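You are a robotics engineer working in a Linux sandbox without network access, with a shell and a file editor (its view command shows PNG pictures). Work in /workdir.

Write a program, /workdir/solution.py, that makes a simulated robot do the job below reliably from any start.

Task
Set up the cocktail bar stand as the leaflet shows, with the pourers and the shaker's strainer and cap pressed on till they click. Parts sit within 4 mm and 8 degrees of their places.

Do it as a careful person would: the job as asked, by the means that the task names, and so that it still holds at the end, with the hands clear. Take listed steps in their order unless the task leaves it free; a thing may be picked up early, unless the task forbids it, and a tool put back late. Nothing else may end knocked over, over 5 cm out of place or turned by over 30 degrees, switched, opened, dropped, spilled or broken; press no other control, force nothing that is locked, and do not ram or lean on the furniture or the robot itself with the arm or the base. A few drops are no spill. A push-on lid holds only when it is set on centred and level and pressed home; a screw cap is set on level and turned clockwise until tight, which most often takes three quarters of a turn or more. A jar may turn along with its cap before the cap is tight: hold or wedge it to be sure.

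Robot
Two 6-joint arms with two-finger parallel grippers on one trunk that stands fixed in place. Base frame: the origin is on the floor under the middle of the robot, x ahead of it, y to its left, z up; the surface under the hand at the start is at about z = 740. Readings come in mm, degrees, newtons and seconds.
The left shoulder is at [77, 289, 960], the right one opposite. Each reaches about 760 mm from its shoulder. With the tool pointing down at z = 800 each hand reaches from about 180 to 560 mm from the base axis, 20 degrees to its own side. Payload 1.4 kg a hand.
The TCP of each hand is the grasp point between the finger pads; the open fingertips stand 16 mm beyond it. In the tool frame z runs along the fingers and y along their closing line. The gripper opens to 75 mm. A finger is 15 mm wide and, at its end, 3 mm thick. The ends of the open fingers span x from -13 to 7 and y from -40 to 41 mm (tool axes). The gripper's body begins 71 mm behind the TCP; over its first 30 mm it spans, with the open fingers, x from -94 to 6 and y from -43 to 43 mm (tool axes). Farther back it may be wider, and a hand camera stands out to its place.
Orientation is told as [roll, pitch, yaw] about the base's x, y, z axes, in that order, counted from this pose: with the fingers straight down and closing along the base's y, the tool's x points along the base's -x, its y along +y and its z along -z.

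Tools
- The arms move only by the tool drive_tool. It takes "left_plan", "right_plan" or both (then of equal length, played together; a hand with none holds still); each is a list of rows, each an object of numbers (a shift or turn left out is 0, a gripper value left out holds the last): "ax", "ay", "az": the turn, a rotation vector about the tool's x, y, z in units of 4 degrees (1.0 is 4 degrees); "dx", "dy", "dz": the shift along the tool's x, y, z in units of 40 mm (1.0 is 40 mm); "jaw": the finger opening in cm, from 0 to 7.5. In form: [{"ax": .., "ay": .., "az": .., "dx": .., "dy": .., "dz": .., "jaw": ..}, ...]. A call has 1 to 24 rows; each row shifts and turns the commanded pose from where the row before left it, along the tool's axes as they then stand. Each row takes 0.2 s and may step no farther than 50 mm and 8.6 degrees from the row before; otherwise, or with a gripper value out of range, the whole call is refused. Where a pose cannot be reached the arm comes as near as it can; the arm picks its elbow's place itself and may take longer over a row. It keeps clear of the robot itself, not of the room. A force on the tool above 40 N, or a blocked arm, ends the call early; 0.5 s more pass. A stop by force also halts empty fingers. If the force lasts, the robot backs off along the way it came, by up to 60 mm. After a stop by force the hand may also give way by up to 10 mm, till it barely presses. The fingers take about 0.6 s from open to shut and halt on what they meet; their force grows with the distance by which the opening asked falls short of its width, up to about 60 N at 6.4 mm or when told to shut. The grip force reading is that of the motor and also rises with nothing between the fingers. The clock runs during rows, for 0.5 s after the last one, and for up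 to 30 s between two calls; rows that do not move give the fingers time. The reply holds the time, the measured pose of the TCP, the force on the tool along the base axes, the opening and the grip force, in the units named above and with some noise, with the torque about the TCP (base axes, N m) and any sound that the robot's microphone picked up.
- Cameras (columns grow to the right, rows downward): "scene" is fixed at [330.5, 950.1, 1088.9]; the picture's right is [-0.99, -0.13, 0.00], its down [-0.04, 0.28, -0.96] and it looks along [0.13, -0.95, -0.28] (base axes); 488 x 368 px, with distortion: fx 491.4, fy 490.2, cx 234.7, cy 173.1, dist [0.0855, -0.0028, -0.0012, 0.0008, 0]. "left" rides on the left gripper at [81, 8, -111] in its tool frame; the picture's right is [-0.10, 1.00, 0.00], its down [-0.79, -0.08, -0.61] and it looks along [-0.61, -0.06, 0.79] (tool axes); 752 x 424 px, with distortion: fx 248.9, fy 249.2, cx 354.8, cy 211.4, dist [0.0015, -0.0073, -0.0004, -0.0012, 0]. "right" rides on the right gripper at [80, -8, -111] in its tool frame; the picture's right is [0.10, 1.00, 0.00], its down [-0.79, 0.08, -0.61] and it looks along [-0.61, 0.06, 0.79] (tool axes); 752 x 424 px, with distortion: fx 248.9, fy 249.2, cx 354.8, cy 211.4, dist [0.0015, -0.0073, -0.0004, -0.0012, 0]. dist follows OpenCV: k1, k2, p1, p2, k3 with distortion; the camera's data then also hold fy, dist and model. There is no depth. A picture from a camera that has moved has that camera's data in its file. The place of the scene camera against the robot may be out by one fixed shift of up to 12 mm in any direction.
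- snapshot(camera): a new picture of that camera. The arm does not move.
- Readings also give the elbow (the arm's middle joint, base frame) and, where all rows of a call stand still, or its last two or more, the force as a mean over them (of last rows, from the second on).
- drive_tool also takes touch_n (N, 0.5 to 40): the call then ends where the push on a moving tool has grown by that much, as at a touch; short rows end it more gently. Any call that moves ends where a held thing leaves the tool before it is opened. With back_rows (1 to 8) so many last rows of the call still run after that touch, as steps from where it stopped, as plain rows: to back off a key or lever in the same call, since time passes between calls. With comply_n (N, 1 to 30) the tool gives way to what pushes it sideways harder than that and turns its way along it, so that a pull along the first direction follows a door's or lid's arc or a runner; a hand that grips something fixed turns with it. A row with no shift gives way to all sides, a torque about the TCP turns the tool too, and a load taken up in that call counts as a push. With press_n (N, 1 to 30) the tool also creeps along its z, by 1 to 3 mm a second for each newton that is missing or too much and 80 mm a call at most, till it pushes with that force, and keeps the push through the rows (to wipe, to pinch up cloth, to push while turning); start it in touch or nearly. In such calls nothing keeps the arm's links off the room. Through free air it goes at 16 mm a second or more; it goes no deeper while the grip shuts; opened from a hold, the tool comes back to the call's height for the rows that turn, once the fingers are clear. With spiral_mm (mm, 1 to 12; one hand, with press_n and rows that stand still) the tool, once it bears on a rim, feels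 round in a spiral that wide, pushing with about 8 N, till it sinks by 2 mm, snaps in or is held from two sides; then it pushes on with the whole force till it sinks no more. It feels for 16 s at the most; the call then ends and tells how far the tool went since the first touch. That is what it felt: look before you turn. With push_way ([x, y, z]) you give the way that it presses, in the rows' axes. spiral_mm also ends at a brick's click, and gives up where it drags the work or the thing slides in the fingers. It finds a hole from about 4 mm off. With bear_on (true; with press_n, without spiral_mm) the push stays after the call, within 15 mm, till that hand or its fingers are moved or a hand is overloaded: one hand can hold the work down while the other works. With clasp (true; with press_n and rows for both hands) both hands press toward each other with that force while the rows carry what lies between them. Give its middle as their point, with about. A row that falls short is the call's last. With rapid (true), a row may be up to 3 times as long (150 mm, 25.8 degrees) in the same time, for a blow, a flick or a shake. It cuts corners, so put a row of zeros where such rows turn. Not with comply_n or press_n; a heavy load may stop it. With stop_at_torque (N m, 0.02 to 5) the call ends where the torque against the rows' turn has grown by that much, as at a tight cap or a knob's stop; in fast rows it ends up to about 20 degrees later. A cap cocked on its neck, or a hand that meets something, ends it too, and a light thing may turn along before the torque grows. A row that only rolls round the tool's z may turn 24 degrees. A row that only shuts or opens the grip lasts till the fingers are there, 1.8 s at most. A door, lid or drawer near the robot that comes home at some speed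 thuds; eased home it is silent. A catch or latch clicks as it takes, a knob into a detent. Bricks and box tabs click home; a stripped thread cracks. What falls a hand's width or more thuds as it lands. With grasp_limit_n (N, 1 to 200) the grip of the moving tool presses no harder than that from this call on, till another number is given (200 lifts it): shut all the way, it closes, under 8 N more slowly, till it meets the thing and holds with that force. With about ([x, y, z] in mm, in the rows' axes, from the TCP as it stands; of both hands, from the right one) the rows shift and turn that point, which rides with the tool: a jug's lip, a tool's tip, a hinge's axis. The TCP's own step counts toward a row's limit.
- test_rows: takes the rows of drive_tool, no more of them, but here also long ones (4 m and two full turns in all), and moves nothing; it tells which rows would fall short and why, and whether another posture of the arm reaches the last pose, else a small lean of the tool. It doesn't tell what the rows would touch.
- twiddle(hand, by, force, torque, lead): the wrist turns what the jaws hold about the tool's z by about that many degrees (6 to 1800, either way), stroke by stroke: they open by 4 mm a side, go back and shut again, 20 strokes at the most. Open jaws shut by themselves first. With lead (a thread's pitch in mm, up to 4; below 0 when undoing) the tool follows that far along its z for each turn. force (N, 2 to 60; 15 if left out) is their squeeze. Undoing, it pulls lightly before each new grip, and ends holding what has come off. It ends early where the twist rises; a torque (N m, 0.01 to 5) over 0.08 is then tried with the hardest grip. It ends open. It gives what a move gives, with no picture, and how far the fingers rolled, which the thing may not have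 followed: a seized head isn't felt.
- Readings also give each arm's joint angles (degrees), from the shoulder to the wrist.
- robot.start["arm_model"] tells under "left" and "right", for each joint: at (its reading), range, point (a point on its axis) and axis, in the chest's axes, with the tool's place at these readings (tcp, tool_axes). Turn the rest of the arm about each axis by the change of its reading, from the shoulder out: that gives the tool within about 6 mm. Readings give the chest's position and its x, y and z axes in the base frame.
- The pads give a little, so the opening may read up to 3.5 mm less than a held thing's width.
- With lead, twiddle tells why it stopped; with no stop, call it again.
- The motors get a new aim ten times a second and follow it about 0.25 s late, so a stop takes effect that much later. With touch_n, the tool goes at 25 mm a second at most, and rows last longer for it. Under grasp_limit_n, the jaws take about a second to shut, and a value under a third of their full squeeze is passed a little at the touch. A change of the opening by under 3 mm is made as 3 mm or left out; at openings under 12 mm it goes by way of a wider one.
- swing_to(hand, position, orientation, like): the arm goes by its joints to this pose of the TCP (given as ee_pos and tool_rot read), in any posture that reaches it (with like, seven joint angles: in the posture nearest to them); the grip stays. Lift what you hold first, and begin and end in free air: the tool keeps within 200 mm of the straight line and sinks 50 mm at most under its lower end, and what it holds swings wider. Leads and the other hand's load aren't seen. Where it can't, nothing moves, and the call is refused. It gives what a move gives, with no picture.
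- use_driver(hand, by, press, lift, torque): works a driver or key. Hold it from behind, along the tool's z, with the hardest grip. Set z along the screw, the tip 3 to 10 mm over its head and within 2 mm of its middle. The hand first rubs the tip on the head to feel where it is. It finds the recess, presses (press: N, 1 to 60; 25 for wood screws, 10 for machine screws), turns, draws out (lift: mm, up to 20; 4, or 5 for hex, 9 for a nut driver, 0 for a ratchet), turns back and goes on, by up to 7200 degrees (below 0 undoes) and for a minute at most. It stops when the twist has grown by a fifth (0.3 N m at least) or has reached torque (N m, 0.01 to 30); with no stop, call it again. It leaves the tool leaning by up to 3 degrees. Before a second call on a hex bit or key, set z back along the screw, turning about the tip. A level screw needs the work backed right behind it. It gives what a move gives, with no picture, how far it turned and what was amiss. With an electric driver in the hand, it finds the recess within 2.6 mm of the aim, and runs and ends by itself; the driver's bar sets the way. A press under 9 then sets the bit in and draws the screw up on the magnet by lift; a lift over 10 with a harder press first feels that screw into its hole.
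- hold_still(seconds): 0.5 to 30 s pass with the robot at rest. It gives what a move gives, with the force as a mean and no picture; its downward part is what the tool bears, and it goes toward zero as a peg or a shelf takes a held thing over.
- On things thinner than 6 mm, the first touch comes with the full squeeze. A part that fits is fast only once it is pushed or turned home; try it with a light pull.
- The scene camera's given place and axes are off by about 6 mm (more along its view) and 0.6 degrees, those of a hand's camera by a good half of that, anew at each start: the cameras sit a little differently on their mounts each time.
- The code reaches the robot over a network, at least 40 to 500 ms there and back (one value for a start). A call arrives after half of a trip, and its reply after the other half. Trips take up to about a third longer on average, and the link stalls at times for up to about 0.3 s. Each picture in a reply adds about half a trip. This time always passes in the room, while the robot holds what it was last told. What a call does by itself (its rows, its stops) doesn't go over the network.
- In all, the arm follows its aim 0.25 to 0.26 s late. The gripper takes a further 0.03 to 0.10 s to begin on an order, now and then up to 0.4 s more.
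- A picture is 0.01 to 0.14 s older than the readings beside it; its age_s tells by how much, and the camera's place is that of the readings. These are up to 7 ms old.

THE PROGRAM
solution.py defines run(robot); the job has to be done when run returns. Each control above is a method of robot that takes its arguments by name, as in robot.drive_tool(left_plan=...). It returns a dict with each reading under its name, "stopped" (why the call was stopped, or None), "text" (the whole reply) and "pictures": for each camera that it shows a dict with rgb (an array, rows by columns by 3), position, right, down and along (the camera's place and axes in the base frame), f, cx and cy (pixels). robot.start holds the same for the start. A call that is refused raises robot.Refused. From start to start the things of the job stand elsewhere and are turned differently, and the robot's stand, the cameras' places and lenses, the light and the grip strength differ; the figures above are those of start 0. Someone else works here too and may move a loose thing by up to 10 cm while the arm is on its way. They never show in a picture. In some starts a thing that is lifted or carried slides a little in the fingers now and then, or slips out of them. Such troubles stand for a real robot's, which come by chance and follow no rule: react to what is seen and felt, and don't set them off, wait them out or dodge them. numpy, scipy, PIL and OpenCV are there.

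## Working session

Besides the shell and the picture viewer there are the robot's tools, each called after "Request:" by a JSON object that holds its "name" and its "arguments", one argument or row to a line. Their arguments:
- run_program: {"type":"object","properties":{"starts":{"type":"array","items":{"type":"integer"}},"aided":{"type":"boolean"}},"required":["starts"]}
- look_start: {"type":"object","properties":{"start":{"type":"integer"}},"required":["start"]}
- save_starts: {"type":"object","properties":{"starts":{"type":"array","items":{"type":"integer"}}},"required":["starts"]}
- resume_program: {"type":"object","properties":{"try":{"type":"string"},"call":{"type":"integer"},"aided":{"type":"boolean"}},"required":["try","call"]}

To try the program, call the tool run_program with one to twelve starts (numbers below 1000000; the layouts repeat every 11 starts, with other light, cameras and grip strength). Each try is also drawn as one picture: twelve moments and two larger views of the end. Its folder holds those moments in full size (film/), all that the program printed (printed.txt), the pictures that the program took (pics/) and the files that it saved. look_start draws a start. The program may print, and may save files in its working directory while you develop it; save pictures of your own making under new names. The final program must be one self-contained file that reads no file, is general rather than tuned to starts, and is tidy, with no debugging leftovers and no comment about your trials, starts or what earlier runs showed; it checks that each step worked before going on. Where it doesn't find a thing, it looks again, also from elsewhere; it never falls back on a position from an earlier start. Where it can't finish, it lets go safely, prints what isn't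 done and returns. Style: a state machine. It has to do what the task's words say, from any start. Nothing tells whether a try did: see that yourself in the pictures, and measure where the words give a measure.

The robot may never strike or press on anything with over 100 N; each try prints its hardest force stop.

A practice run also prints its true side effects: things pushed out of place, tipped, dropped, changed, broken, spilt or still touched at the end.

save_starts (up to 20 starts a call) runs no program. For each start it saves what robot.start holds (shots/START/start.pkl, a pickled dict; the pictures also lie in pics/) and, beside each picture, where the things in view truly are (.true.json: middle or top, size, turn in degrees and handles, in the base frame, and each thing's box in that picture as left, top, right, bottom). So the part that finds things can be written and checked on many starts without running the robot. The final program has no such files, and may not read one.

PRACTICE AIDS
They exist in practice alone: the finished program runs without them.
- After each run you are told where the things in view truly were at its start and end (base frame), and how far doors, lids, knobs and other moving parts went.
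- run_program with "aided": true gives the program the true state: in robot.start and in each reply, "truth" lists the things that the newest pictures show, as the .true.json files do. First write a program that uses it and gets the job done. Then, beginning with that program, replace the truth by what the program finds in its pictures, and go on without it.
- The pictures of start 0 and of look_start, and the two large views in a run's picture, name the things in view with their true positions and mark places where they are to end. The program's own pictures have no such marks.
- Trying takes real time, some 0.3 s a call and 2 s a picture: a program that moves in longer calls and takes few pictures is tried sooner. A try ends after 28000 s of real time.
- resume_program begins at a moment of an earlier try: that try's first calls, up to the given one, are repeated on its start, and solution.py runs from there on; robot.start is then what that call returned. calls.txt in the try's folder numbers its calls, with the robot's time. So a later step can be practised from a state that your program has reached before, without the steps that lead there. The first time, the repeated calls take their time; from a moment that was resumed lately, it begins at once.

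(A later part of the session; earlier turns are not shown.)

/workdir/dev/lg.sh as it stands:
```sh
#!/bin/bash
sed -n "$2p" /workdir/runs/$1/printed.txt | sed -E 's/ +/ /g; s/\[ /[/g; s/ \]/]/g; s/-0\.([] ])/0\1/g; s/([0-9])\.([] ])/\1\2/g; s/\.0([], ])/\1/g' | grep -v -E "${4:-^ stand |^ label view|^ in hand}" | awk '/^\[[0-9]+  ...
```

```bash
cd /workdir/dev; cat src/l_machine.py
```

```text
# ---------------------------------------------------------------- the state machine

class Job:
    """Each state is a method that does one thing, checks it, and names the next state."""

    PATIENCE = 9
    LABEL_TOLERANCE = np.radians(4)
    AIMS_OFF = (0, 0, 1, -1, 0, 2, -2, 1, -1, 0, 3, -3)

    def __init__(self, robot):
        self.world = World(robot)
        self.setbacks, self.twists = dict.fromkeys([None, *STEPS], 0), dict.fromkeys(STEPS, 0)
        self.step = self.part = self.route = self.arm = self.grip = self.axes = self.spot = self.place = None
        self.after_grasp, self.in_hand, self.attempts, self.clicks = None, False, 0, {}
        self.to_fetch, self.doubted, self.askew, self.reviews = [], [], [], 0
        self.early = self.misjudged = self.disturbed = False

    # ------------------------------------------------------------ deciding what to do

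    def survey(self):
        self.world.survey(min(20 * self.setbacks[None], 40))
        self.to_fetch = [part for part in self.world.parts if walled_in(self.world, part)]
        return self.choose

    def is_done(self, step):
        part = self.world.seated(step.name)
        return part is not None and part.done

    def can_try(self, step):
        return self.setbacks[step.name] < self.PATIENCE and (step.base is None or self.is_done(STEPS[step.base]))

    def choose(self):
        self.early = bool(self.to_fetch)
        for parts, state in ((self.to_fetch, self.plan_fetch), (self.doubted, self.make_sure), (self.askew, self.plan_straighten)):
            if parts:
                self.part = parts.pop()
                self.step = next(step for step in STEPS.values() if step.kind is self.part.kind and self.part.seat in (None, step.name))
                return state
        self.part, self.step = None, next((step for step in STEPS.values() if not self.is_done(step) and self.can_try(step)), None)
        if self.step is None:
            return self.review if self.disturbed and self.reviews < 4 else self.finish
        if self.world.lost:
            return self.search
        self.part = self.world.seated(self.step.name)
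        return self.plan if self.part is None else self.plan_press if self.step.base else self.check_label

    def search(self):
        self.world.search(*self.world.lost.pop())
        return self.choose

    def plan(self):
        world, step = self.world, self.step
        parts = [part for part in world.parts if part.kind is step.kind and not part.seat]
        if not parts:
            world.lost.append((step.kind, None))
            self.setbacks[step.name] += 2
            raise Trouble('the part was not found')
        if step.kind.shape is BOTTLE:
            parts[0].body = sight_label(world, parts[0])
        plans = []
        for staged in (False, True):
            for part in parts:
                if not staged or min(plan[0] for plan in plans) > 16:
                    route = routes(world, step, part, staged)
                    plans.append((*route.first_pick(present_spot(part), self.noise()), route, part))
        cost, self.arm, self.grip, spin, self.route, self.part = min(plans, key=lambda plan: plan[0])
        say(step.name, 'cost', round(cost, 1), self.arm.side, 'axis', self.grip.held.axis, 'at', self.part.body.middle)  #dbg
        return self.start_grasp(cost, spin, self.lift)

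    def any_route(self):
        route = routes(self.world, self.step, self.part, True)
        return route.stop_short() if self.early else route

    def plan_fetch(self):
        """Bring a part out from behind the stand while the stand is still bare."""
        self.route = self.any_route()
        cost, self.arm, self.grip, spin = self.route.first_pick(present_spot(self.part), 0)
        say('fetch', self.part.kind.name, 'cost', round(cost, 1), self.arm.side, 'axis', self.grip.held.axis, 'at', self.part.body.middle)  #dbg
        return self.start_grasp(cost, spin, self.lift)

    def noise(self):
        """After a setback, chance has a say in the plan, so that a way that failed is not simply repeated."""
        return 1.5 * self.setbacks[self.step.name]

    def plan_in_seat(self, goal, after_grasp):
        """Choose a grip on a seated part that also suits it as the body `goal`."""
        self.route = Route(self.world.arms, SEATED_GRIPS[goal.shape], [Spot(goal)], self.world.obstacles(self.part))
        cost, self.arm, self.grip, spin = self.route.first_pick(Spot(self.part.body), self.noise())
        say('  regrip cost', round(cost, 1), self.arm.side, 'axis', self.grip.held.axis)  #dbg
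        return self.start_grasp(cost, spin, after_grasp)

    def plan_press(self):
        self.part.done = self.world.clicks() > self.clicks[self.step.name]
        return self.choose if self.part.done else self.plan_in_seat(self.part.body, self.press)

    def plan_straighten(self):
        self.place = Body(self.part.kind.shape, seat_of(self.world, self.step).body.foot, UP, self.part.body.front)
        return self.plan_in_seat(self.place, self.twist)

    def start_grasp(self, cost, spin, after_grasp):
        if not np.isfinite(cost):
            raise Trouble('no arm can take the part')
        self.axes, self.after_grasp, self.spot = self.grip.poses(self.part.body, spin)[1], after_grasp, None
        return self.approach

    # ------------------------------------------------------------ picking up

    def approach(self):
        world, part = self.world, self.part
        tcp, axes = nearest_pose(self.grip, part.body, self.axes)
        world.travel(self.arm, tcp + hover_height(part.body, self.grip, axes) * UP, axes, jaw=self.grip.opening)
        view = self.arm.look()
        body = spot_check(world, part, view, 9 + self.setbacks[self.step.name])
        if body is None and in_sight(view, part.body.edges(view.eye)[0], world.solids(part)).mean() > .3:
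            raise Trouble('the part is not where it was')
        part.body = body or part.body
        return self.grasp

    def grasp(self):
        arm, grip, body = self.arm, self.grip, self.part.body
        tcp, axes = nearest_pose(grip, body, self.axes)
        self.disturbed = True
        arm.slide(tcp + (hover_height(body, grip, axes) - 12) * UP, axes, 4)
        arm.line_up(tcp, axes, PADS, 3, (1.2, 1.2, 2.5, .025, .025, .04), 5, 6)
        arm.sink(PADS, (tcp + axes @ PADS)[2])
        say('  at grip', *perr(arm, tcp, axes, PADS))  #dbg
        arm.set_jaw(0)
        say('  closed', arm.opening, round(grip.width, 1))  #dbg
        if not max(grip.width - 6, grip.width / 2 - 1.5) < arm.opening < grip.width + 4:
            raise Trouble('the fingers did not close on the part')
        held = body.seen_from(*arm.pose)
        off_centre = held.middle[1] if abs(held.axis[1]) > .9 else held.at((PADS - held.foot) @ held.axis)[1]
        self.grip, self.in_hand = grip.holding(held.moved(shift=[0, -off_centre, 0])), True
        return self.after_grasp

    def look_in_hand(self, hanging):
        view = self.arm.look()
        if self.step.entry is not PIN:
            held = refit_held(self.world, self.part, self.grip.held, view, hanging * (1.15 if self.misjudged else 1.5))
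            say('   held', held.foot - self.grip.held.foot, ang(held.axes @ self.grip.held.axes.T), truth(self.part.kind, held.carried(*self.arm.pose)))  #dbg
            keep(view, ('held_' if hanging else 'try_') + self.part.kind.name, held=held, was=self.grip.held, mount=self.arm.calibration.mount[self.arm.side])  #dbg
            self.grip = self.grip.holding(held)
        return view

    def lift(self):
        self.arm.lift(present_spot(self.part).rise + 5, 5)
        self.look_in_hand(True)
        return self.carry

    # ------------------------------------------------------------ putting in

    def go_over(self, cost, spot, spin):
        say('  put cost', round(cost, 1), spot.body.foot, spot.body.axis)  #dbg
        if not np.isfinite(cost):
            raise Trouble('there is no spot for the part in this grip')
        self.spot, self.attempts, self.misjudged, self.clicks[self.step.name] = spot, 0, False, self.world.clicks()
        tcp, self.axes = self.grip.poses(spot.body, spin)
        self.world.travel(self.arm, tcp + spot.rise * UP, self.axes, self.part, self.grip.held)
        return self.set_down if not spot.depth else self.sight_tip if self.step.entry is PIN else self.insert

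    def carry(self):
        return self.go_over(*self.route.next_put(self.arm, self.grip, self.noise()))

    def put_away(self):
        """Free the hand on the table. A part that can't stand is set on its foot only if it can't be laid down."""
        spots = table_spots(self.world, self.part, True, True)
        costs = np.array([stance_costs(self.arm, self.grip, spot, self.world.obstacles(self.part))
                          + 30 * (spot.body.lies == spot.body.shape.stands) for spot in spots])
        spot, spin = np.unravel_index(costs.argmin(), costs.shape)
        return self.go_over(costs[spot, spin], spots[spot], SPINS[spin])

    def level_part(self):
        """Turn the tool so that the part, as it now sits in it, is upright, if the arm reaches that."""
        tcp, axes = nearest_pose(self.grip, self.spot.body, self.axes)
        if joint_room(self.arm.joints_for(tcp + [0 * UP, self.spot.rise * UP], np.array([axes] * 2))).min() > 1:
            self.axes = axes

    def along(self):
        """The level direction in which the camera looks, and so tells least."""
        return unit(np.cross(UP, self.axes[:, 1]))

    def sight_place(self, hanging):
        view = self.look_in_hand(hanging)
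        off = self.AIMS_OFF[self.attempts] * self.step.entry.stride * self.along()
        self.place = find_place(self.world, self.part, self.spot, self.grip.held, view).moved(shift=off)
        self.level_part()

    def mouth(self):
        return self.place.at(self.spot.depth)

    def sunk(self):
        """How far the foot is below the socket's mouth."""
        return self.mouth()[2] - self.arm.place_of(self.grip.held.foot)[2]

    def lengthen(self, amount):
        """The part stands out of the fingers by that much more than was thought."""
        self.grip = self.grip.holding(self.grip.held.moved(shift=-amount * self.grip.held.axis))

    def entry_way(self):
        """The way to draw the foot, a new one for each try. A tall part is drawn across, since it would swing between the pads."""
        arm, held, along = self.arm, self.grip.held, self.along()
        tall = (PADS - held.foot) @ held.axis > 60
        first, second = (np.cross(UP, along), along) if tall else (along, np.cross(UP, along))

        def ease(way):
            tcp, axes, _ = self.step.entry.path(held, self.axes, self.mouth(), way)
            joints = arm.joints_for(tcp, axes)
            gaps, _ = clearance(self.world.obstacles(self.part), arm.side, joints, tcp, axes, self.grip.balls)
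            return min(joint_room(joints).min(), 6, np.nan_to_num(gaps.min()))

        ways = sorted(((ease(way) + 4 * liked, way) for liked, way in ((1, first), (1, -first), (0, second), (0, -second))
                       if ease(way) > .5), key=lambda choice: -choice[0])
        if not ways:
            raise OutOfReach('there is no room to work the part in')
        return ways[self.attempts % min(len(ways), 2 + self.attempts // 4)][1]

    def insert(self):
        arm, entry = self.arm, self.step.entry
        self.sight_place(True)
        held, way = self.grip.held, self.entry_way()
        tcp, axes, forces = entry.path(held, self.axes, self.mouth(), way)
        start = tcp[0] + held.shape.profile[0, 1] * np.sin(entry.tilt) * UP
        arm.slide(start + 10 * UP, axes[0], 4, pivot=held.foot)
        left = arm.line_up(start, axes[0], held.foot, 4, (1., 1., 2.5, .03, .03, .05), 6)
        arm.sink(held.foot, self.mouth()[2] - 4.5)
        touch = self.sunk()
        say('  touch', round(left, 1), 'way', round(way @ self.along()), (arm.place_of(held.foot) - self.mouth()) @ np.column_stack([way, np.cross(UP, way), UP]))  #dbg
        if touch < -4.5:
            return self.withdraw
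        arm.trace(arm.joints_for(tcp - touch * UP, axes), free=False, load=arm.loading(forces, held.foot))
        self.sight_place(False)
        say('    foot', (arm.place_of(self.grip.held.foot) - self.mouth()) @ np.column_stack([way, np.cross(UP, way), UP]), arm.reply[arm.side + '_contact_force'])  #dbg
        return self.lower if self.sunk() > max(3, min(touch, 4) + 2.2) else self.withdraw

    def sight_tip(self):
        """A pin's tip shows best high over the stand's front edge, where the steel mirrors the light table."""
        world, arm, held, views = self.world, self.arm, self.grip.held, []
        for tcp in tip_stations(world, arm, self.part, held, self.axes):
            with contextlib.suppress(OutOfReach):
                world.travel(arm, tcp, self.axes, self.part, held)
                views.append(arm.look())
        if views:
            self.grip = self.grip.holding(refit_tip(arm, held, views))
            seen = self.grip.held  #dbg
            say('  tip', len(views), seen.foot - held.foot, truth(self.part.kind, seen.carried(*arm.pose)), 'mine', seen.carried(*arm.pose).axis * 57.3)  #dbg
            for view in views: keep(view, 'tip_' + self.part.kind.name, held=seen, was=held, mount=arm.calibration.mount[arm.side])  #dbg
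        self.level_part()
        world.travel(arm, self.spot.body.foot + self.spot.rise * UP - self.axes @ self.grip.held.foot, self.axes, self.part, self.grip.held)
        return self.peck

    def peck(self):
        """Aim the tip at the hole along the shoulder's arc, and dip it in."""
        arm, foot = self.arm, self.grip.held.foot
        for tries in (0, 10, 6, 6):
            self.sight_place(True)
            before = arm.read
            left = arm.line_up(self.mouth() - self.axes @ foot, self.axes, foot, 5, (.6, .6, 2.5, .05, .05, .2), tries)
            if tries and left < 1.3 and np.abs(arm.read - before).max() < .01:
                break
        arm.sink(foot, self.mouth()[2] - 8, 5)
        say('  peck', round(left, 1), (arm.place_of(foot) - self.mouth()) @ np.column_stack([self.along(), self.axes[:, 1], UP]))  #dbg
        return self.lower if self.sunk() > 6 else self.withdraw

    def withdraw(self):
        """Back off for another try. Where the foot came to rest tells how far it stands out of the fingers."""
        self.attempts += 1
        sunk = self.sunk()
        self.misjudged = not -5 < sunk < self.spot.depth + 4
        self.lengthen(.8 * np.clip(-.5 - sunk, -3, 5))
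        self.arm.relax()
        self.arm.lift(14 + max(sunk, 0), 4)
        if self.attempts >= (len(self.AIMS_OFF) if self.step.entry is PIN else 7):
            raise Trouble('the part does not go in')
        return self.sight_tip if self.step.entry is PIN else self.insert

    def lower(self):
        arm, held = self.arm, self.grip.held
        tcp = self.place.foot - self.axes @ held.foot
        arm.trace(arm.line(tcp - 3 * UP, self.axes, 2, held.foot), free=False, load=arm.loading(-self.step.entry.push * UP, held.foot))
        self.sight_place(False)
        say('    foot', arm.place_of(self.grip.held.foot) - self.mouth(), arm.reply[arm.side + '_contact_force'])  #dbg
        off = norm((arm.place_of(self.grip.held.foot) - self.mouth())[:2])
        if off > 9 or not self.step.entry.enough * self.spot.depth < self.sunk() < self.spot.depth + 7:
            return self.withdraw
        self.take_spot()
        return self.release

    def take_spot(self):
        """The part that was held is now in the socket."""
        self.part.body = Body(self.part.kind.shape, self.spot.body.foot, UP, self.grip.held.carried(*self.arm.pose).front)
        if self.spot is self.route.spots[0]:
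            self.part.seat = self.step.name
            self.part.done = self.step.base is None and self.part.kind.shape is not BOTTLE

    def press(self):
        arm, part, step = self.arm, self.part, self.step
        load, part.body = arm.loading(-UP, self.grip.held.foot), seat_of(self.world, step).body
        if part.kind.shape is POURER:
            self.world.seated(step.base).done = False
        for force in range(8, 33, 4):
            arm.drive([arm.read + arm.trail[:, 0] + share * force * load for share in (.92, 1, 1)])
            say('  press', force, arm.place_of(self.grip.held.foot) - part.body.foot, round(arm.reply[arm.side + '_contact_force'][2]))  #dbg
            if self.world.clicks() > self.clicks[step.name]:
                part.done = True
                return self.release
        raise Trouble('the part did not click')

    def set_down(self):
        arm = self.arm
        self.look_in_hand(True)
        self.level_part()
        tcp = self.spot.body.foot - self.axes @ self.grip.held.foot
        arm.slide(tcp + 5 * UP, self.axes, 3, free=False)
        arm.sink(PADS, (tcp + self.axes @ PADS)[2] - 4, 3)
        body = self.grip.held.carried(*arm.pose)
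        self.part.body = Body(body.shape, self.spot.body.foot + (body.middle - self.spot.body.middle) * [1, 1, 0], self.spot.body.axis, body.front)
        say('  set down', body.foot - self.spot.body.foot, body.axis)  #dbg
        return self.release

    def release(self):
        arm = self.arm
        arm.relax()
        self.in_hand = False
        arm.set_jaw(self.grip.opening)
        arm.lift(hover_height(self.part.body, self.grip, arm.pose[1]), 6)
        return self.inspect

    # ------------------------------------------------------------ checking

    def inspect(self):
        body = spot_check(self.world, self.part, self.arm.look(), 7)
        if body is None:
            return self.make_sure
        if not self.part.seat:
            self.part.body = body
        return self.choose

    def make_sure(self):
        """Look at a part in doubt from three sides, and give it up for lost if it isn't there."""
        world, part = self.world, self.part
        views = world.look_closely(part.kind, part.body)
        if len(views) < 2:
            return self.choose
        if part.seat:
            world.follow_stand(views)
        score, body = confirm(views, part.kind, part.body, world.solids(part))
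        say('  make sure', round(score, 2), body.middle - part.body.middle, truth(part.kind, body))  #dbg
        if not score or norm(body.middle - part.body.middle) > (16 if part.seat else 24):
            world.lose(part)
            self.part = None
            raise Trouble('the part is lost')
        if not part.seat or self.step.base and not part.done:
            part.body = body
        return self.choose

    def check_label(self):
        part = self.part
        seen = sight_label(self.world, part)
        part.body = Body(BOTTLE, seat_of(self.world, self.step).body.foot, UP, seen.front)
        error = wrap(self.world.stand.yaw - np.arctan2(*-seen.front[1::-1]))
        say('  label error', np.degrees(error).round(1), truth(part.kind, seen), 'stand', np.degrees(self.world.calibration.state[2]).round(1))  #dbg
        part.done = abs(error) < self.LABEL_TOLERANCE
        if part.done:
            return self.choose
        self.twists[self.step.name] += 1
        if self.twists[self.step.name] > 15:
            raise Trouble('the label does not come to the front')
        self.place = part.body.moved(turn(np.clip(error, -.7, .7) * UP), 0, part.body.foot)
        return self.plan_in_seat(self.place, self.twist)

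    def twist(self):
        """Turn a seated part to face as `place` does. It is raised a little, which also frees one that is wedged askew."""
        arm, foot = self.arm, self.grip.held.foot
        tcp, axes = self.grip.poses(Body(self.part.kind.shape, arm.place_of(foot), UP, self.place.front), np.eye(3))
        self.part.body = self.place
        arm.slide(tcp + 3 * UP, axes, 4, free=False, pivot=foot)
        arm.settle(tcp + 2 * UP, axes, PADS, (2, 2, 2.5, .04, .04, .015), 4)
        return self.release

    def review(self):
        """Look the whole stand over for parts that are missing or askew. The first time, each label is checked again."""
        world, parts = self.world, [part for part in self.world.parts if part.seat]
        self.reviews, self.disturbed = self.reviews + 1, False
        views = parts and world.look_at(np.array([part.body.at(part.kind.heights[-1]) for part in parts]), 5, distances=(190, 270), height=110)
        if not views:
            return self.finish
        world.follow_stand(views)
        squared, offsets = [view for view in views if square_up(world, view)], {}
        for part in parts:
            step = STEPS[part.seat]
            part.body = Body(part.kind.shape, seat_of(world, step).body.foot, UP, part.body.front)
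            score, body = confirm(squared, part.kind, part.body, world.solids(part))
            say('  review', part.seat, round(score, 2), body.middle - part.body.middle, truth(part.kind, part.body))  #dbg
            offsets[part.seat] = norm((body.middle - part.body.middle)[:2])
            if score < .6 and not step.base:
                self.doubted.append(part)
            part.done &= self.reviews > 1 or part.kind.shape is not BOTTLE
        self.askew = [part for part in parts if STEPS[part.seat].entry is WELL and part not in self.doubted
                      and all(offsets.get(name, np.inf) > 4 for name in stack_on(part.seat))]
        return self.choose

    # ------------------------------------------------------------ mending and ending

    def note(self, trouble):
        name = self.step and self.step.name
        print(f'{name or "the stand"}: {trouble}')
        self.setbacks[name] += 1
        if self.setbacks[name] > self.PATIENCE + 6:
            return self.report
        if self.step:
            return self.recover
        return self.choose if self.world.parts else self.survey

    def recover(self):
        arm, part = self.arm, self.part
        if part is None:
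            return self.choose
        if self.in_hand:
            return self.release if part.seat else self.try_again if arm.opening > self.grip.width / 2 else self.after_slip
        if arm is self.world.active:
            self.back_off()
        return self.make_sure

    def back_off(self):
        arm, body = self.arm, self.part.body
        arm.relax()
        arm.set_jaw(max(arm.opening, self.grip.opening))
        arm.lift(min(body.at(body.shape.length)[2] + 50 - arm.pose[0][2], 70), 6)

    def try_again(self):
        """The part is still in the hand: try anew, every other time by way of the table."""
        arm, setbacks = self.arm, self.setbacks[self.step.name]
        arm.relax()
        if setbacks > self.PATIENCE + 3:
            arm.sink(self.grip.held.foot, TABLE, 8)
            self.part.body = self.grip.held.carried(*arm.pose)
            return self.release
        arm.lift(min(TABLE + 150 - arm.place_of(self.grip.held.foot)[2], 35), 5)
        self.look_in_hand(True)
        self.route = self.any_route()
        return self.carry if self.can_try(self.step) and (setbacks % 2 or self.step.entry is PIN) else self.put_away

    def after_slip(self):
        """The part has left the hand. Right over a socket it may have fallen in."""
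        part, spot = self.part, self.spot
        part.body, self.in_hand = self.grip.held.carried(*self.arm.pose), False
        fell_in = spot and spot.depth and spot.body.shape is part.kind.shape and norm((part.body.foot - spot.body.foot)[:2]) < 12
        if fell_in:
            self.take_spot()
        else:
            self.world.lose(part)
        self.back_off()
        return self.make_sure if fell_in else self.choose

    def finish(self):
        self.world.park()
        return self.report

    def report(self):
        undone = [name for name, step in STEPS.items() if not self.is_done(step)]
        print('Not done: ' + ', '.join(undone) if undone else 'The stand is set up.')


def run(robot):
    job = Job(robot)
    state = job.survey
    while state:
        try:
            state = state()
        except (Trouble, robot.Refused, ValueError, IndexError, cv2.error) as trouble:
            state = job.note(trouble)
```

```bash
cd /workdir/dev; ./lg.sh 040_start18 250,345 420; echo ------; ./lg.sh 040_start18 540,620 420
```

```text
353 grasp: at grip [-0.2 -2.4 -1.3] [-0.4 0.2 -0.2] | closed 5 5 |
359 press: press 8 [-1.6 -0.2 0.7] 8 | press 12 [-2.5 -0.1 -0.6] 12 | press 16 [-4.1 0.3 -1.9] 16 | ! call 363 drive_tool {'heard': 'snap'} | press 20 [-5.3 1.3 -4.7] 18 |
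366 inspect: sight [-3.9 0.7 -0.2] [0 0.3 0] 0.62 T[5, -2, -1] z[838, 883] tilt0 yaw-168.0 |
367 check_label: sight [0.5 -0.7 0.1] [0 0 0] 0.59 T[0, -1, -1] z[756, 851] tilt0 yaw-91.0 | sight [-3.1 -1.6 -0.1] [0.1 0.1 0] 0.49 T[4, 0, 0] z[756, 851] tilt0 yaw-91.0 | label error 0.2 T[1, -1, 0] z[756, 851] tilt0 yaw-91 stand 0.1 |
373 plan:red pourer cost 83.6 right axis [-0.6 0.7 0.5] at [657.5 -376.7 749.8] |
373 approach: sight [-3 0.6 -0.6] [0.1 -0.1 0.7] 0.47 T[3, -2, 1] z[740, 760] tilt90 yaw39.0 |
376 grasp: at grip [7 -1.4 6.9] [-0.2 -1.4 -0.5] | closed 18 26.5 |TROUBLE red pourer: the fingers did not close on the part |
386 recover: ! call 387 drive_tool {'stopped': 'stopped in row 1 (right hand): the held thing left the tool; the commanded pose is now the measured one', 'stopped in row 1 (right hand)': 'the held thing left the tool; the commanded pose is now the measured one'} |TROUBLE red pourer: stopped in row 1 (right hand): the held thing left the tool; the commanded pose is now the measured one |
391 make_sure: make sure 0 [0 0 0] T[200, 74, 1] z[739, 761] tilt90 yaw21.0 |TROUBLE red pourer: the part is lost |
397 search: candidate pourer [848.2 -301.2 749.8] [-0.5 0.9 0] 1.31 T[6, -1, 0] z[739, 761] tilt90 yaw21.0 | confirmed 0.82 [848.8 -299.9 750.3] [-0.4 0.9 0] T[5, -2, 0] z[739, 761] tilt90 yaw21.0 |
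430 plan:red pourer cost inf left axis [-0.9 0 -0.5] at [848.8 -299.9 750.3] |TROUBLE red pourer: no arm can take the part |
430 make_sure: make sure 0.72 [-0.2 0 -2.6] T[5, -2, 2] z[739, 761] tilt90 yaw21.0 |
436 plan:red pourer cost inf left axis [-0.9 0 -0.5] at [848.6 -299.9 747.7] |TROUBLE red pourer: no arm can take the part |
436 make_sure: make sure 0.66 [-0.1 1.8 -0.9] T[6, -4, 3] z[739, 761] tilt90 yaw21.0 |
442 plan:red pourer cost inf left axis [-0.9 0 -0.5] at [848.4 -298.1 746.8] |TROUBLE red pourer: no arm can take the part |
442 make_sure: make sure 0.83 [2.9 -1.2 0.1] T[3, -3, 3] z[739, 761] tilt90 yaw21.0 |
448 plan:red pourer cost inf left axis [-0.9 0 -0.5] at [851.4 -299.3 746.9] |TROUBLE red pourer: no arm can take the part |
448 make_sure: make sure 1 [1.4 -0.4 1] T[1, -2, 2] z[739, 761] tilt90 yaw21.0 |
454 plan:red pourer cost inf left axis [-0.9 0 -0.5] at [852.8 -299.7 747.9] |TROUBLE red pourer: no arm can take the part |
454 make_sure: make sure 0.77 [-0.4 0.6 0.2] T[2, -3, 2] z[739, 761] tilt90 yaw21.0 |
461 plan:red pourer cost inf left axis [-0.9 0 -0.5] at [852.4 -299.1 748.1] |TROUBLE red pourer: no arm can take the part |
461 make_sure: make sure 0.82 [-0.3 -0.2 -3.4] T[2, -3, 5] z[739, 761] tilt90 yaw21.0 |
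467 plan:tin cost 5.8 right axis [-0.8 0 -0.6] at [635.6 1.5 788.2] |
467 approach: sight none 169 [3.9 13.9] |TROUBLE tin: the part is not where it was |
472 make_sure: make sure 0 [0 0 0] T[27, -82, 2] z[740, 840] tilt0 yaw-155.0 |TROUBLE tin: the part is lost |
479 search: candidate tin [658.6 -78.5 789.8] [0 0 1] 0.7 T[4, -2, 0] z[740, 840] tilt0 yaw-155.0 |
------

695 approach: sight [-2.5 2.3 -0.7] [-0.3 0 0] 0.15 T[8, -1, 0] z[744, 893] tilt2 yaw-95.0 |
700 grasp: at grip [-0.5 0.5 0.1] [0.3 0.5 0.6] | closed 2.8 5.0 |
705 lift:
707 carry: put cost 1.7 [459.5 -27.3 745] [0 0 1] |
710 sight_tip: tip score 0.27 | tip 3 [-2.4 -0.5 4] T[9, 1, 2] z[797, 946] tilt2 yaw-79 mine [-3.2 -0.2 57.2] |
718 peck: rim [-0.1 0 0] 0.6 | rim [-0.7 0.2 0] 0.56 | rim [-0.5 0.2 0] 0.58 | rim [-0.5 0.2 0] 0.59 | ! call 733 drive_tool {'stopped': 'stopped in row 7 (right hand): the held thing left the tool; the commanded pose is now the measured one', 'stopped in row 7 (right hand)': 'the held thing left the tool; the commanded pose is now the measured one'} |TROUBLE stirrer: stopped in row 7 (right hand): the held thing lef
734 after_slip:
737 make_sure: follow stand False 0.35 0.35 [-0.9 0.2 0] -0.1 | make sure 0 [0 0 0] T[112, 22, -42] z[736, 818] tilt115 yaw-93.0 |TROUBLE stirrer: the part is lost |
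743 search: candidate stirrer [497.7 2.9 775.4] [-0.3 -1 0] 0.58 T[74, -8, 2] z[736, 818] tilt115 yaw-93.0 | confirmed 0 [497.7 2.9 775.4] [-0.3 -1 0] T[74, -8, 2] z[736, 818] tilt115 yaw-93.0 | candidate stirrer [562.3 -221.5 769.4] [0.3 1 0] 0.56 T[10, 217, 8] z[736, 818] tilt115 yaw-93.0 | confirmed 0.22 [617.2 -211.7 774.5] [-0.4 0.9 0] T[-45, 207, 3] z[736, 818] tilt115 yaw-93.0 | candidate stirrer [572.7 62.9 7
868 plan:TROUBLE stirrer: the part was not found |
868 search: candidate stirrer [793.5 363.6 745.4] [-0.9 -0.5 0] 0.67 T[-222, -369, 32] z[736, 818] tilt115 yaw-93.0 | confirmed 0 [793.5 363.6 745.4] [-0.9 -0.5 0] T[-222, -369, 32] z[736, 818] tilt115 yaw-93.0 | candidate stirrer [568 -188.1 769.4] [0 -1 0] 0.55 T[4, 183, 8] z[736, 818] tilt115 yaw-93.0 | confirmed 0.23 [547.6 -136.5 782.2] [-0.7 0.7 0] T[24, 132, -5] z[736, 818] tilt115 yaw-93.0 | candidate stirrer
923 plan:TROUBLE stirrer: the part was not found |
923 search: candidate stirrer [668 -57.1 769.4] [0 -1 0] 0.88 T[-96, 52, 8] z[736, 818] tilt115 yaw-93.0 | confirmed 0.29 [700.2 -44.8 765.2] [-0.2 -1 0.2] T[-128, 40, 12] z[736, 818] tilt115 yaw-93.0 | candidate stirrer [537.2 -145.1 775.4] [-0.5 0.9 0] 0.63 T[35, 140, 2] z[736, 818] tilt115 yaw-93.0 | confirmed 0 [539.2 -140 775.8] [-0.4 0.9 0] T[33, 135, 1] z[736, 818] tilt115 yaw-93.0 | candidate stirrer [504 -21
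976 plan:TROUBLE stirrer: the part was not found |
976 search: candidate stirrer [683.7 254.9 745.4] [0.5 0.9 0] 0.78 T[-112, -260, 32] z[736, 818] tilt115 yaw-93.0 | confirmed 0.39 [712.8 249 744] [0.1 1 0] T[-141, -254, 33] z[736, 818] tilt115 yaw-93.0 |
```

```bash
cd /workdir/dev; cat src/k_job.py src/h_plan.py
```

```text
# ---------------------------------------------------------------- the job

def side_grips(shape, height, leans, best=15, **options):
    return [side_grip(shape, height, lean, min(((lean - best) / 22) ** 2, 4), **options) for lean in leans]


def press_grips(shape, height, width):
    """The fingertips closed to `width` just over a shoulder of the part, so that they bear on it."""
    return [Grip(grip.held, width, grip.penalty) for grip in side_grips(shape, height, (0, 8, 16, 24, 32, 40), 8, pad=(2., 0., 16.))]


LOW_PAD = (-1., 0., 10.)
LEANS = (-20, -10, 0, 10, 20, 30, 40, 47)
GRIP_HEIGHTS = {BOTTLE: 42, JAR: 42, TIN: 84, JIGGER: 46, STRAINER: 40, CAP: 14, MUDDLER: 129, STIRRER: 141, PICK: 80}
GRIPS = {BOTTLE: side_grips(BOTTLE, 42, LEANS),
         JAR: side_grips(JAR, 42, LEANS),
         TIN: side_grips(TIN, 84, (*LEANS, 53)),
         JIGGER: side_grips(JIGGER, 46, LEANS),
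         STRAINER: side_grips(STRAINER, 40, LEANS, pad=LOW_PAD),
         CAP: side_grips(CAP, 14, LEANS, pad=LOW_PAD),
         MUDDLER: side_grips(MUDDLER, 129, (*LEANS, 35)),
         STIRRER: side_grips(STIRRER, 141, (0, 10, 20, 26, 32)) + side_grips(STIRRER, 72, (61, 68), pad=(-1., 0., 12.)),
         PICK: side_grips(PICK, 80, LEANS[2:], spare=7),
         POURER: side_grips(POURER, 19, (62, 70, 78), best=66, pad=(-3., 0., 10.), spare=8)
         + side_grips(POURER, 17.2, (90, 105, 120, 135), best=100, pad=LOW_PAD, spare=8)
         + side_grips(POURER, 17.2, (-90, -75, -60, -45), best=-80, pad=LOW_PAD, spare=8)
         + [end_grip(POURER, sign, 8) for sign in (1, -1)]}
FALLEN_GRIPS = {shape: side_grips(shape, height, (54, 61, 68, 90, 115, -90, -65), best=54, pad=LOW_PAD)
                for shape, height in GRIP_HEIGHTS.items()}
# For a part that stays in its seat, to press it home or to turn it.
SEATED_GRIPS = {**GRIPS, POURER: press_grips(POURER, 32.5, 5), STRAINER: press_grips(STRAINER, 34, 28), CAP: press_grips(CAP, 27, 0)}


def nearest_pose(grip, body, axes):
    """Of the poses that hold `body` by this grip, the one that is turned least from `axes`."""
    spin = body.axes.T @ axes @ grip.held.axes
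    return grip.poses(body, turn(np.arctan2(spin[1, 0] - spin[0, 1], spin[0, 0] + spin[1, 1]) * UP))


class Entry:
    """How a foot gets past a rim: it is set down tilted and `short` of the middle, drawn on to `drag`, and righted.

    It is drawn with `pull` newtons and pushed down with `push`. Later tries aim off by multiples of `stride`.
    The part is in once it has sunk by the share `enough` of the socket's depth.
    """

    def __init__(self, tilt, short, drag, pull, push, stride, enough=.5):
        self.tilt, self.short, self.drag, self.pull, self.push, self.stride = np.radians(tilt), short, drag, pull, push, stride
        self.enough = enough

    def path(self, held, axes, mouth, way):
        """The tool's poses from the touch on the rim onward, and the foot's force in each."""
        rows = np.cumsum([0, 5, 3 + int(self.tilt / .05), 2])
        keys = [(-self.short, 0, self.tilt, 0, .3), (self.drag, -1, self.tilt, 1, .3), (self.drag, -4, 0, .6, 1), (0, -6, 0, 0, 1)]
        ahead, height, tilt, pull, push = (np.interp(np.arange(rows[-1] + 1), rows, key)[:, None] for key in np.array(keys).T)
        axes = turn(tilt * np.cross(UP, way)) @ axes
        return mouth + ahead * way + height * UP - axes @ held.foot, axes, pull * self.pull * way - push * self.push * UP


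WELL, COVER = Entry(8, 3, 6, 1.2, 4, 3), Entry(8, -3, -6, -.6, 3, 3)
CORK, PIN = Entry(20, 3, 3.5, .4, 2.5, 3.5, .36), Entry(0, 0, 0, 0, 1, 1.5)


class Step:
    """One part to seat: in a hole of the stand, or on the part of an earlier step. `depth` is how far it sinks."""

    def __init__(self, name, kind, entry, depth, base=None):
        self.name, self.kind, self.entry, self.depth, self.base = name, KINDS[kind], entry, depth, base


STEPS = {step.name: step for step in (
    *(Step(colour, colour, WELL, 14) for colour in ('orange', 'green', 'red')),
    *(Step(f'{colour} pourer', 'pourer', CORK, 11.5, colour) for colour in ('orange', 'green', 'red')),
    Step('tin', 'tin', WELL, 12), Step('strainer', 'strainer', COVER, 9, 'tin'), Step('cap', 'cap', COVER, 11.5, 'strainer'),
    Step('jigger', 'jigger', WELL, 10), Step('jar', 'jar', WELL, 12),
    Step('stirrer', 'stirrer', PIN, 27), Step('muddler', 'muddler', WELL, 22),
    *(Step(hole, 'pick', PIN, 26) for hole in PICK_HOLES))}


def stack_on(name):
    """The names of a step and of those whose parts ride on its part."""
    return [name] + [above for step in STEPS.values() if step.base == name for above in stack_on(step.name)]


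def seat_of(world, step):
    if step.base:
        rim = (world.seated(step.base) or seat_of(world, STEPS[step.base])).body
    elif step.entry is PIN:
        inner = STAND_HOLES[step.name][2]
        outer = inner + COLLAR_WIDTH
        rim = Body(Shape([(0, outer), (COLLAR_HEIGHT, outer)], [(COLLAR_HEIGHT, outer), (COLLAR_HEIGHT, inner)]),
                   world.stand.hole(step.name))
    else:
        rim = None
    mouth = rim.at(rim.shape.length) if rim else world.stand.hole(step.name)
    return Spot(Body(step.kind.shape, mouth - step.depth * UP, UP, -world.stand.axes[:, 0]), step.depth, rim)


def present_spot(part):
    spot = Spot(part.body)
    if not part.body.lies and part.body.foot[2] > TABLE + 2:
        spot.rise = 34
    return spot


def table_spots(world, part, upright, lying):
    """Places on the bare table, near the arms and away from its edges, where a part can be put down."""
    kind, solids = part.kind, world.solids(part)
    x, y, _ = world.stand.origin
    cells = world.free_cells(((x - 205, x + 20), (y - 440, y + 441)), 20) * [1, 1, 0]
    room = np.min([solid.distance(cells + (TABLE + 15) * UP) for solid in solids], axis=0) - kind.shape.radius
    reach = np.array([norm((cells - arm_base(side))[:, :2]) for side in SIGN])
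    poses = [kind.resting(False, TABLE)] * upright + [kind.resting(True, TABLE, yaw) for yaw in np.arange(12 * lying) * np.pi / 6]
    bodies = []
    for off in (np.abs(reach[0] - 330), np.abs(reach[1] - 330), reach.max(0) - 330):
        worth = np.minimum(room, 90) - .4 * off - 1000 * (room < 30)
        for _ in range(2):
            cell = cells[worth.argmax()]
            worth -= 100 * (norm(cells - cell) < 90)
            bodies += [pose.moved(shift=cell) for pose in poses]
    return [Spot(body) for body in bodies if min(solid.distance(body.balls()[:, :3]).min() for solid in solids) > 15]


def routes(world, step, part, staged):
    """The direct way of a part to its seat, or the ways that may put it down in between for a new grip."""
    shape, solids, lying = part.kind.shape, world.obstacles(part), part.body.lies
    grips, spots = GRIPS[shape] + (FALLEN_GRIPS.get(shape, []) if lying else []), [seat_of(world, step)]
    if staged:
        spots += table_spots(world, part, shape.stands, lying)
        if shape is POURER:
            grips += [grip for arm in world.arms for grip in fingertip_grips(arm, part.body, solids)]
        if shape is PICK:
            spots += [seat_of(world, STEPS[hole]) for hole in PICK_HOLES if hole != step.name and not world.seated(hole)]
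    return Route(world.arms, grips, spots, solids)


def walled_in(world, part):
    """Whether the parts that go on the stand before this one will make it much harder to pick up."""
    earlier = itertools.takewhile(lambda step: step.kind is not part.kind, STEPS.values())
    now = world.obstacles(part)
    later, grips = now + [seat_of(world, step).body for step in earlier], GRIPS[part.kind.shape]
    if world.stand.distance(part.body.middle) > 170:
        return False
    if part.kind.shape is POURER:
        grips = grips + [grip for arm in world.arms for solids in (now, later) for grip in fingertip_grips(arm, part.body, solids)]
    first, then = (min(stance_costs(arm, grip, present_spot(part), solids).min() for arm in world.arms for grip in grips)
                   for solids in (now, later))
    say('  walled', part.kind.name, part.body.middle, round(first, 1), round(then, 1))  #dbg
    return then > first + 3


# ---------------------------------------------------------------- choosing how to hold a part

SPINS = turn(np.radians(np.arange(0, 360, 10))[:, None] * UP)


class Grip:
    """A way to hold a part: the part in the tool's frame, its width between the pads, and a penalty."""

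    def __init__(self, held, width, penalty, spare=9.):
        self.held, self.width, self.penalty = held, width, penalty
        self.opening = min(width + 2 * spare, 75)
        self.balls = hand_balls(self.opening, width)

    def holding(self, held):
        """The same grip, with the part as it has come to sit in it."""
        return Grip(held, self.width, 0., (self.opening - self.width) / 2)

    def poses(self, body, spins=SPINS):
        """The tool's poses that hold `body` so, for each spin about the body's axis."""
        axes = body.axes @ spins @ self.held.axes.T
        return body.foot - axes @ self.held.foot, axes


def side_grip(shape, height, lean, penalty, pad=(-3., 0., 7.), spare=9.):
    """The pads on the part's sides at `height`, the fingers leaning by `lean` degrees from its axis."""
    down = np.array([np.sin(np.radians(lean)), 0, np.cos(np.radians(lean))])
    width = 2 * shape.radius_at(height + np.arange(-8, 9)).max()
    return Grip(Body(shape, pad + height * down, -down, np.cross([0, 1, 0], down)), width, penalty, spare)


def end_grip(shape, sign, penalty):
    """The pads on the two ends of a short part."""
    axis = np.array([0., sign, 0.])
    return Grip(Body(shape, [0, 0, 10.5] - axis * shape.length / 2, axis, (1, 0, 0)), shape.length, penalty)


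class Spot:
    """Where a part is or may be put. In a socket it sinks by `depth`; `rim` is the socket's body, if it has one."""

    def __init__(self, body, depth=0, rim=None):
        self.body, self.depth, self.rim = body, depth, rim
        self.rise = depth + 19 if depth else 14


def hover_height(body, grip, axes):
    """How far the open hand must rise from its grip to be above the part."""
    top = (body.at([0, body.shape.length])[:, 2] + body.shape.radius * norm(body.axis[:2])).max()
    return np.maximum(top - (body.foot - axes @ grip.held.foot)[..., 2] + 28, 30)


def awkwardness(arm, tcp, axes, rise, balls, solids):
    """For each tool pose, how awkward it is to come down to it from `rise` higher; infinite where the arm can't."""
    tcp, axes = tcp + np.array([0, .35, 1])[:, None, None] * rise * UP, np.array([axes] * 3)
    joints = arm.joints_for(tcp, axes)
    room = joint_room(joints).min(0)
    good = (room > -.3) & (axes[0, :, 2, 2] < -.15)
    costs = np.full(len(good), np.inf)
    if good.any():
        gap, height = clearance(solids, arm.side, joints[:, good].reshape(-1, 6), tcp[:, good].reshape(-1, 3),
                                axes[:, good].reshape(-1, 3, 3), balls)
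        gap, height = gap.reshape(3, -1).min(0), height.reshape(3, -1).min(0)
        posture = (joints[0, good, 4] / 1.) ** 2 + (joints[0, good, 5] / 1.8) ** 2 + 30 * axes[0, good, 2, 1] ** 2
        tightness = 14 / gap.clip(2) + 4 * (2 - gap).clip(0) + 2 * (2 - height).clip(0) + 6 * (-height).clip(0)
        stretch = 12 / room[good].clip(1.5) + 6 * (1.5 - room[good]).clip(0)
        costs[good] = np.where((gap > -6) & (height > -3.5), stretch + tightness + posture, np.inf)
    return costs


def foot_out_of_sight(arm, grip):
    """The cost of holding a part so that its foot is near the picture's border or beyond."""
    eye, axes = arm.calibration.mount[arm.side]
    _, low, ahead = (grip.held.foot - eye) @ axes
    return max(np.degrees(np.arctan2(abs(low) - grip.held.shape.profile[0, 1], ahead)) - 32, 0) ** 2 / 2


def stance_costs(arm, grip, spot, solids):
    """For each spin, the cost of taking or leaving a part at a spot."""
    tcp, axes = grip.poses(spot.body)
    rise = np.maximum(hover_height(spot.body, grip, axes), spot.rise)[:, None]
    costs = awkwardness(arm, tcp, axes, rise, grip.balls, solids) + grip.penalty / 2
    good = np.isfinite(costs)
    if good.any():
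        # The spot should be in the camera's sight; a socket is best seen from the front.
        if spot.depth:
            marks = spot.body.at(spot.depth + 3) + (spot.body.shape.profile[0, 1] + 3) * heading(np.arange(4) * np.pi / 2)
        else:
            marks = spot.body.at(np.array([.4, .9]) * spot.body.shape.length) + 6 * UP
        eyes = tcp[good] + (spot.rise if spot.depth else rise[good]) * UP + axes[good] @ arm.calibration.mount[arm.side][0]
        hidden = hidden_by(solids, np.repeat(eyes, len(marks), axis=0), np.tile(marks, (len(eyes), 1)))
        costs[good] += 8 * hidden.reshape(len(eyes), -1).mean(1)
        if spot.depth:
            costs[good] += 2 - 2 * unit((eyes - spot.body.foot)[:, :2]) @ spot.body.front[:2] + foot_out_of_sight(arm, grip)
    return costs


def fingertip_grips(arm, body, solids):
    """A grip at any slant on the collar of a lying pourer, for fetching it out of a tight corner."""
    collar, balls = body.at(17.5), hand_balls(37, 20)

    def costs(axes, depth):
        skew = np.degrees(np.arcsin(np.abs(axes[..., 1] @ body.axis).clip(0, 1)))
        penalty = 3 + (skew / 14) ** 2 + (depth - 10.5) ** 2 / 2 + 1000 * (skew > 50)
        return awkwardness(arm, collar - depth[:, None] * axes[..., 2], axes, 40, balls, solids) + penalty, penalty, skew

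    axes = turn(RNG.normal(0, .3, (6000, 1)) * heading(RNG.uniform(0, 7, 6000))) @ tool_axes(
        np.arctan2(*(collar - arm_base(arm.side))[1::-1]) + RNG.uniform(-2.2, 2.2, 6000), RNG.uniform(-.3, .9, 6000))
    depth = RNG.uniform(10.5, 13, 6000)
    for spread in (.08, .04, .02):
        best = np.argsort(costs(axes, depth)[0])[:8]
        axes = np.vstack([axes[best], turn(RNG.normal(0, spread, (400, 3))) @ np.repeat(axes[best], 50, axis=0)])
        depth = np.r_[depth[best], np.repeat(depth[best], 50) + RNG.normal(0, .4, 400)].clip(10, 13)
    cost, penalty, skew = costs(axes, depth)
    return [Grip(body.seen_from(collar - depth[k] * axes[k, :, 2], axes[k]), 20 + .15 * skew[k], 2 * penalty[k], 8.5 - .075 * skew[k])
            for k in np.argsort(cost)[:1] if cost[k] < 1000]


class Route:
    """The cheapest chain of picks and puts that gets a part to its seat, by way of spare spots if need be."""

    STEP = 8.

    def __init__(self, arms, grips, spots, solids):
        """The first spot is the seat. A bottle that doesn't face as the seat's body does has to be turned there."""
        self.ways = [(arm, grip) for arm in arms for grip in grips]
        self.spots, self.solids = spots, solids
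        self.costs = np.array([self.table(spot) for spot in spots])
        turns = np.arange(len(SPINS))
        self.plus, self.minus = (turns[:, None] + turns) % len(turns), (turns[:, None] - turns) % len(turns)
        # to_go[spot, k]: the cost from a part at that spot with its front at spin k; in_hand[way, k] likewise.
        self.to_go = np.full((len(spots), len(turns)), np.inf)
        self.to_go[0] = (spots[0].body.shape is BOTTLE) * (turns > 0) * (12 + 2 * np.minimum(turns, len(turns) - turns))
        for _ in range(4):
            self.in_hand = self.onward()
            self.to_go[1:] = self.STEP + (self.costs[1:, :, None] + self.in_hand[:, self.minus]).min((1, 3))

    def stop_short(self):
        """Go only as far as a spare spot for now."""
        self.to_go[0] = np.inf
        self.in_hand = self.onward()
        return self

    def onward(self):
        return (self.costs[:, :, None] + self.to_go[:, None, self.plus]).min((0, 3))

    def table(self, spot):
        return np.array([stance_costs(arm, grip, spot, self.solids) for arm, grip in self.ways])

    def first_pick(self, spot, noise):
        """Cost, arm, grip and spin for taking the part where it is."""
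        costs = self.table(spot) + self.in_hand[:, self.minus[0]]
        way, spin = np.unravel_index((costs + noise * RNG.random(costs.shape)).argmin(), costs.shape)
        return costs[way, spin], *self.ways[way], SPINS[spin]

    def next_put(self, arm, grip, noise):
        """Cost, spot and spin for a part that is held by `grip`, whose front is the part's."""
        costs = np.array([stance_costs(arm, grip, spot, self.solids) for spot in self.spots]) + self.to_go
        spot, spin = np.unravel_index((costs + noise * RNG.random(costs.shape)).argmin(), costs.shape)
        return costs[spot, spin], self.spots[spot], SPINS[spin]
```

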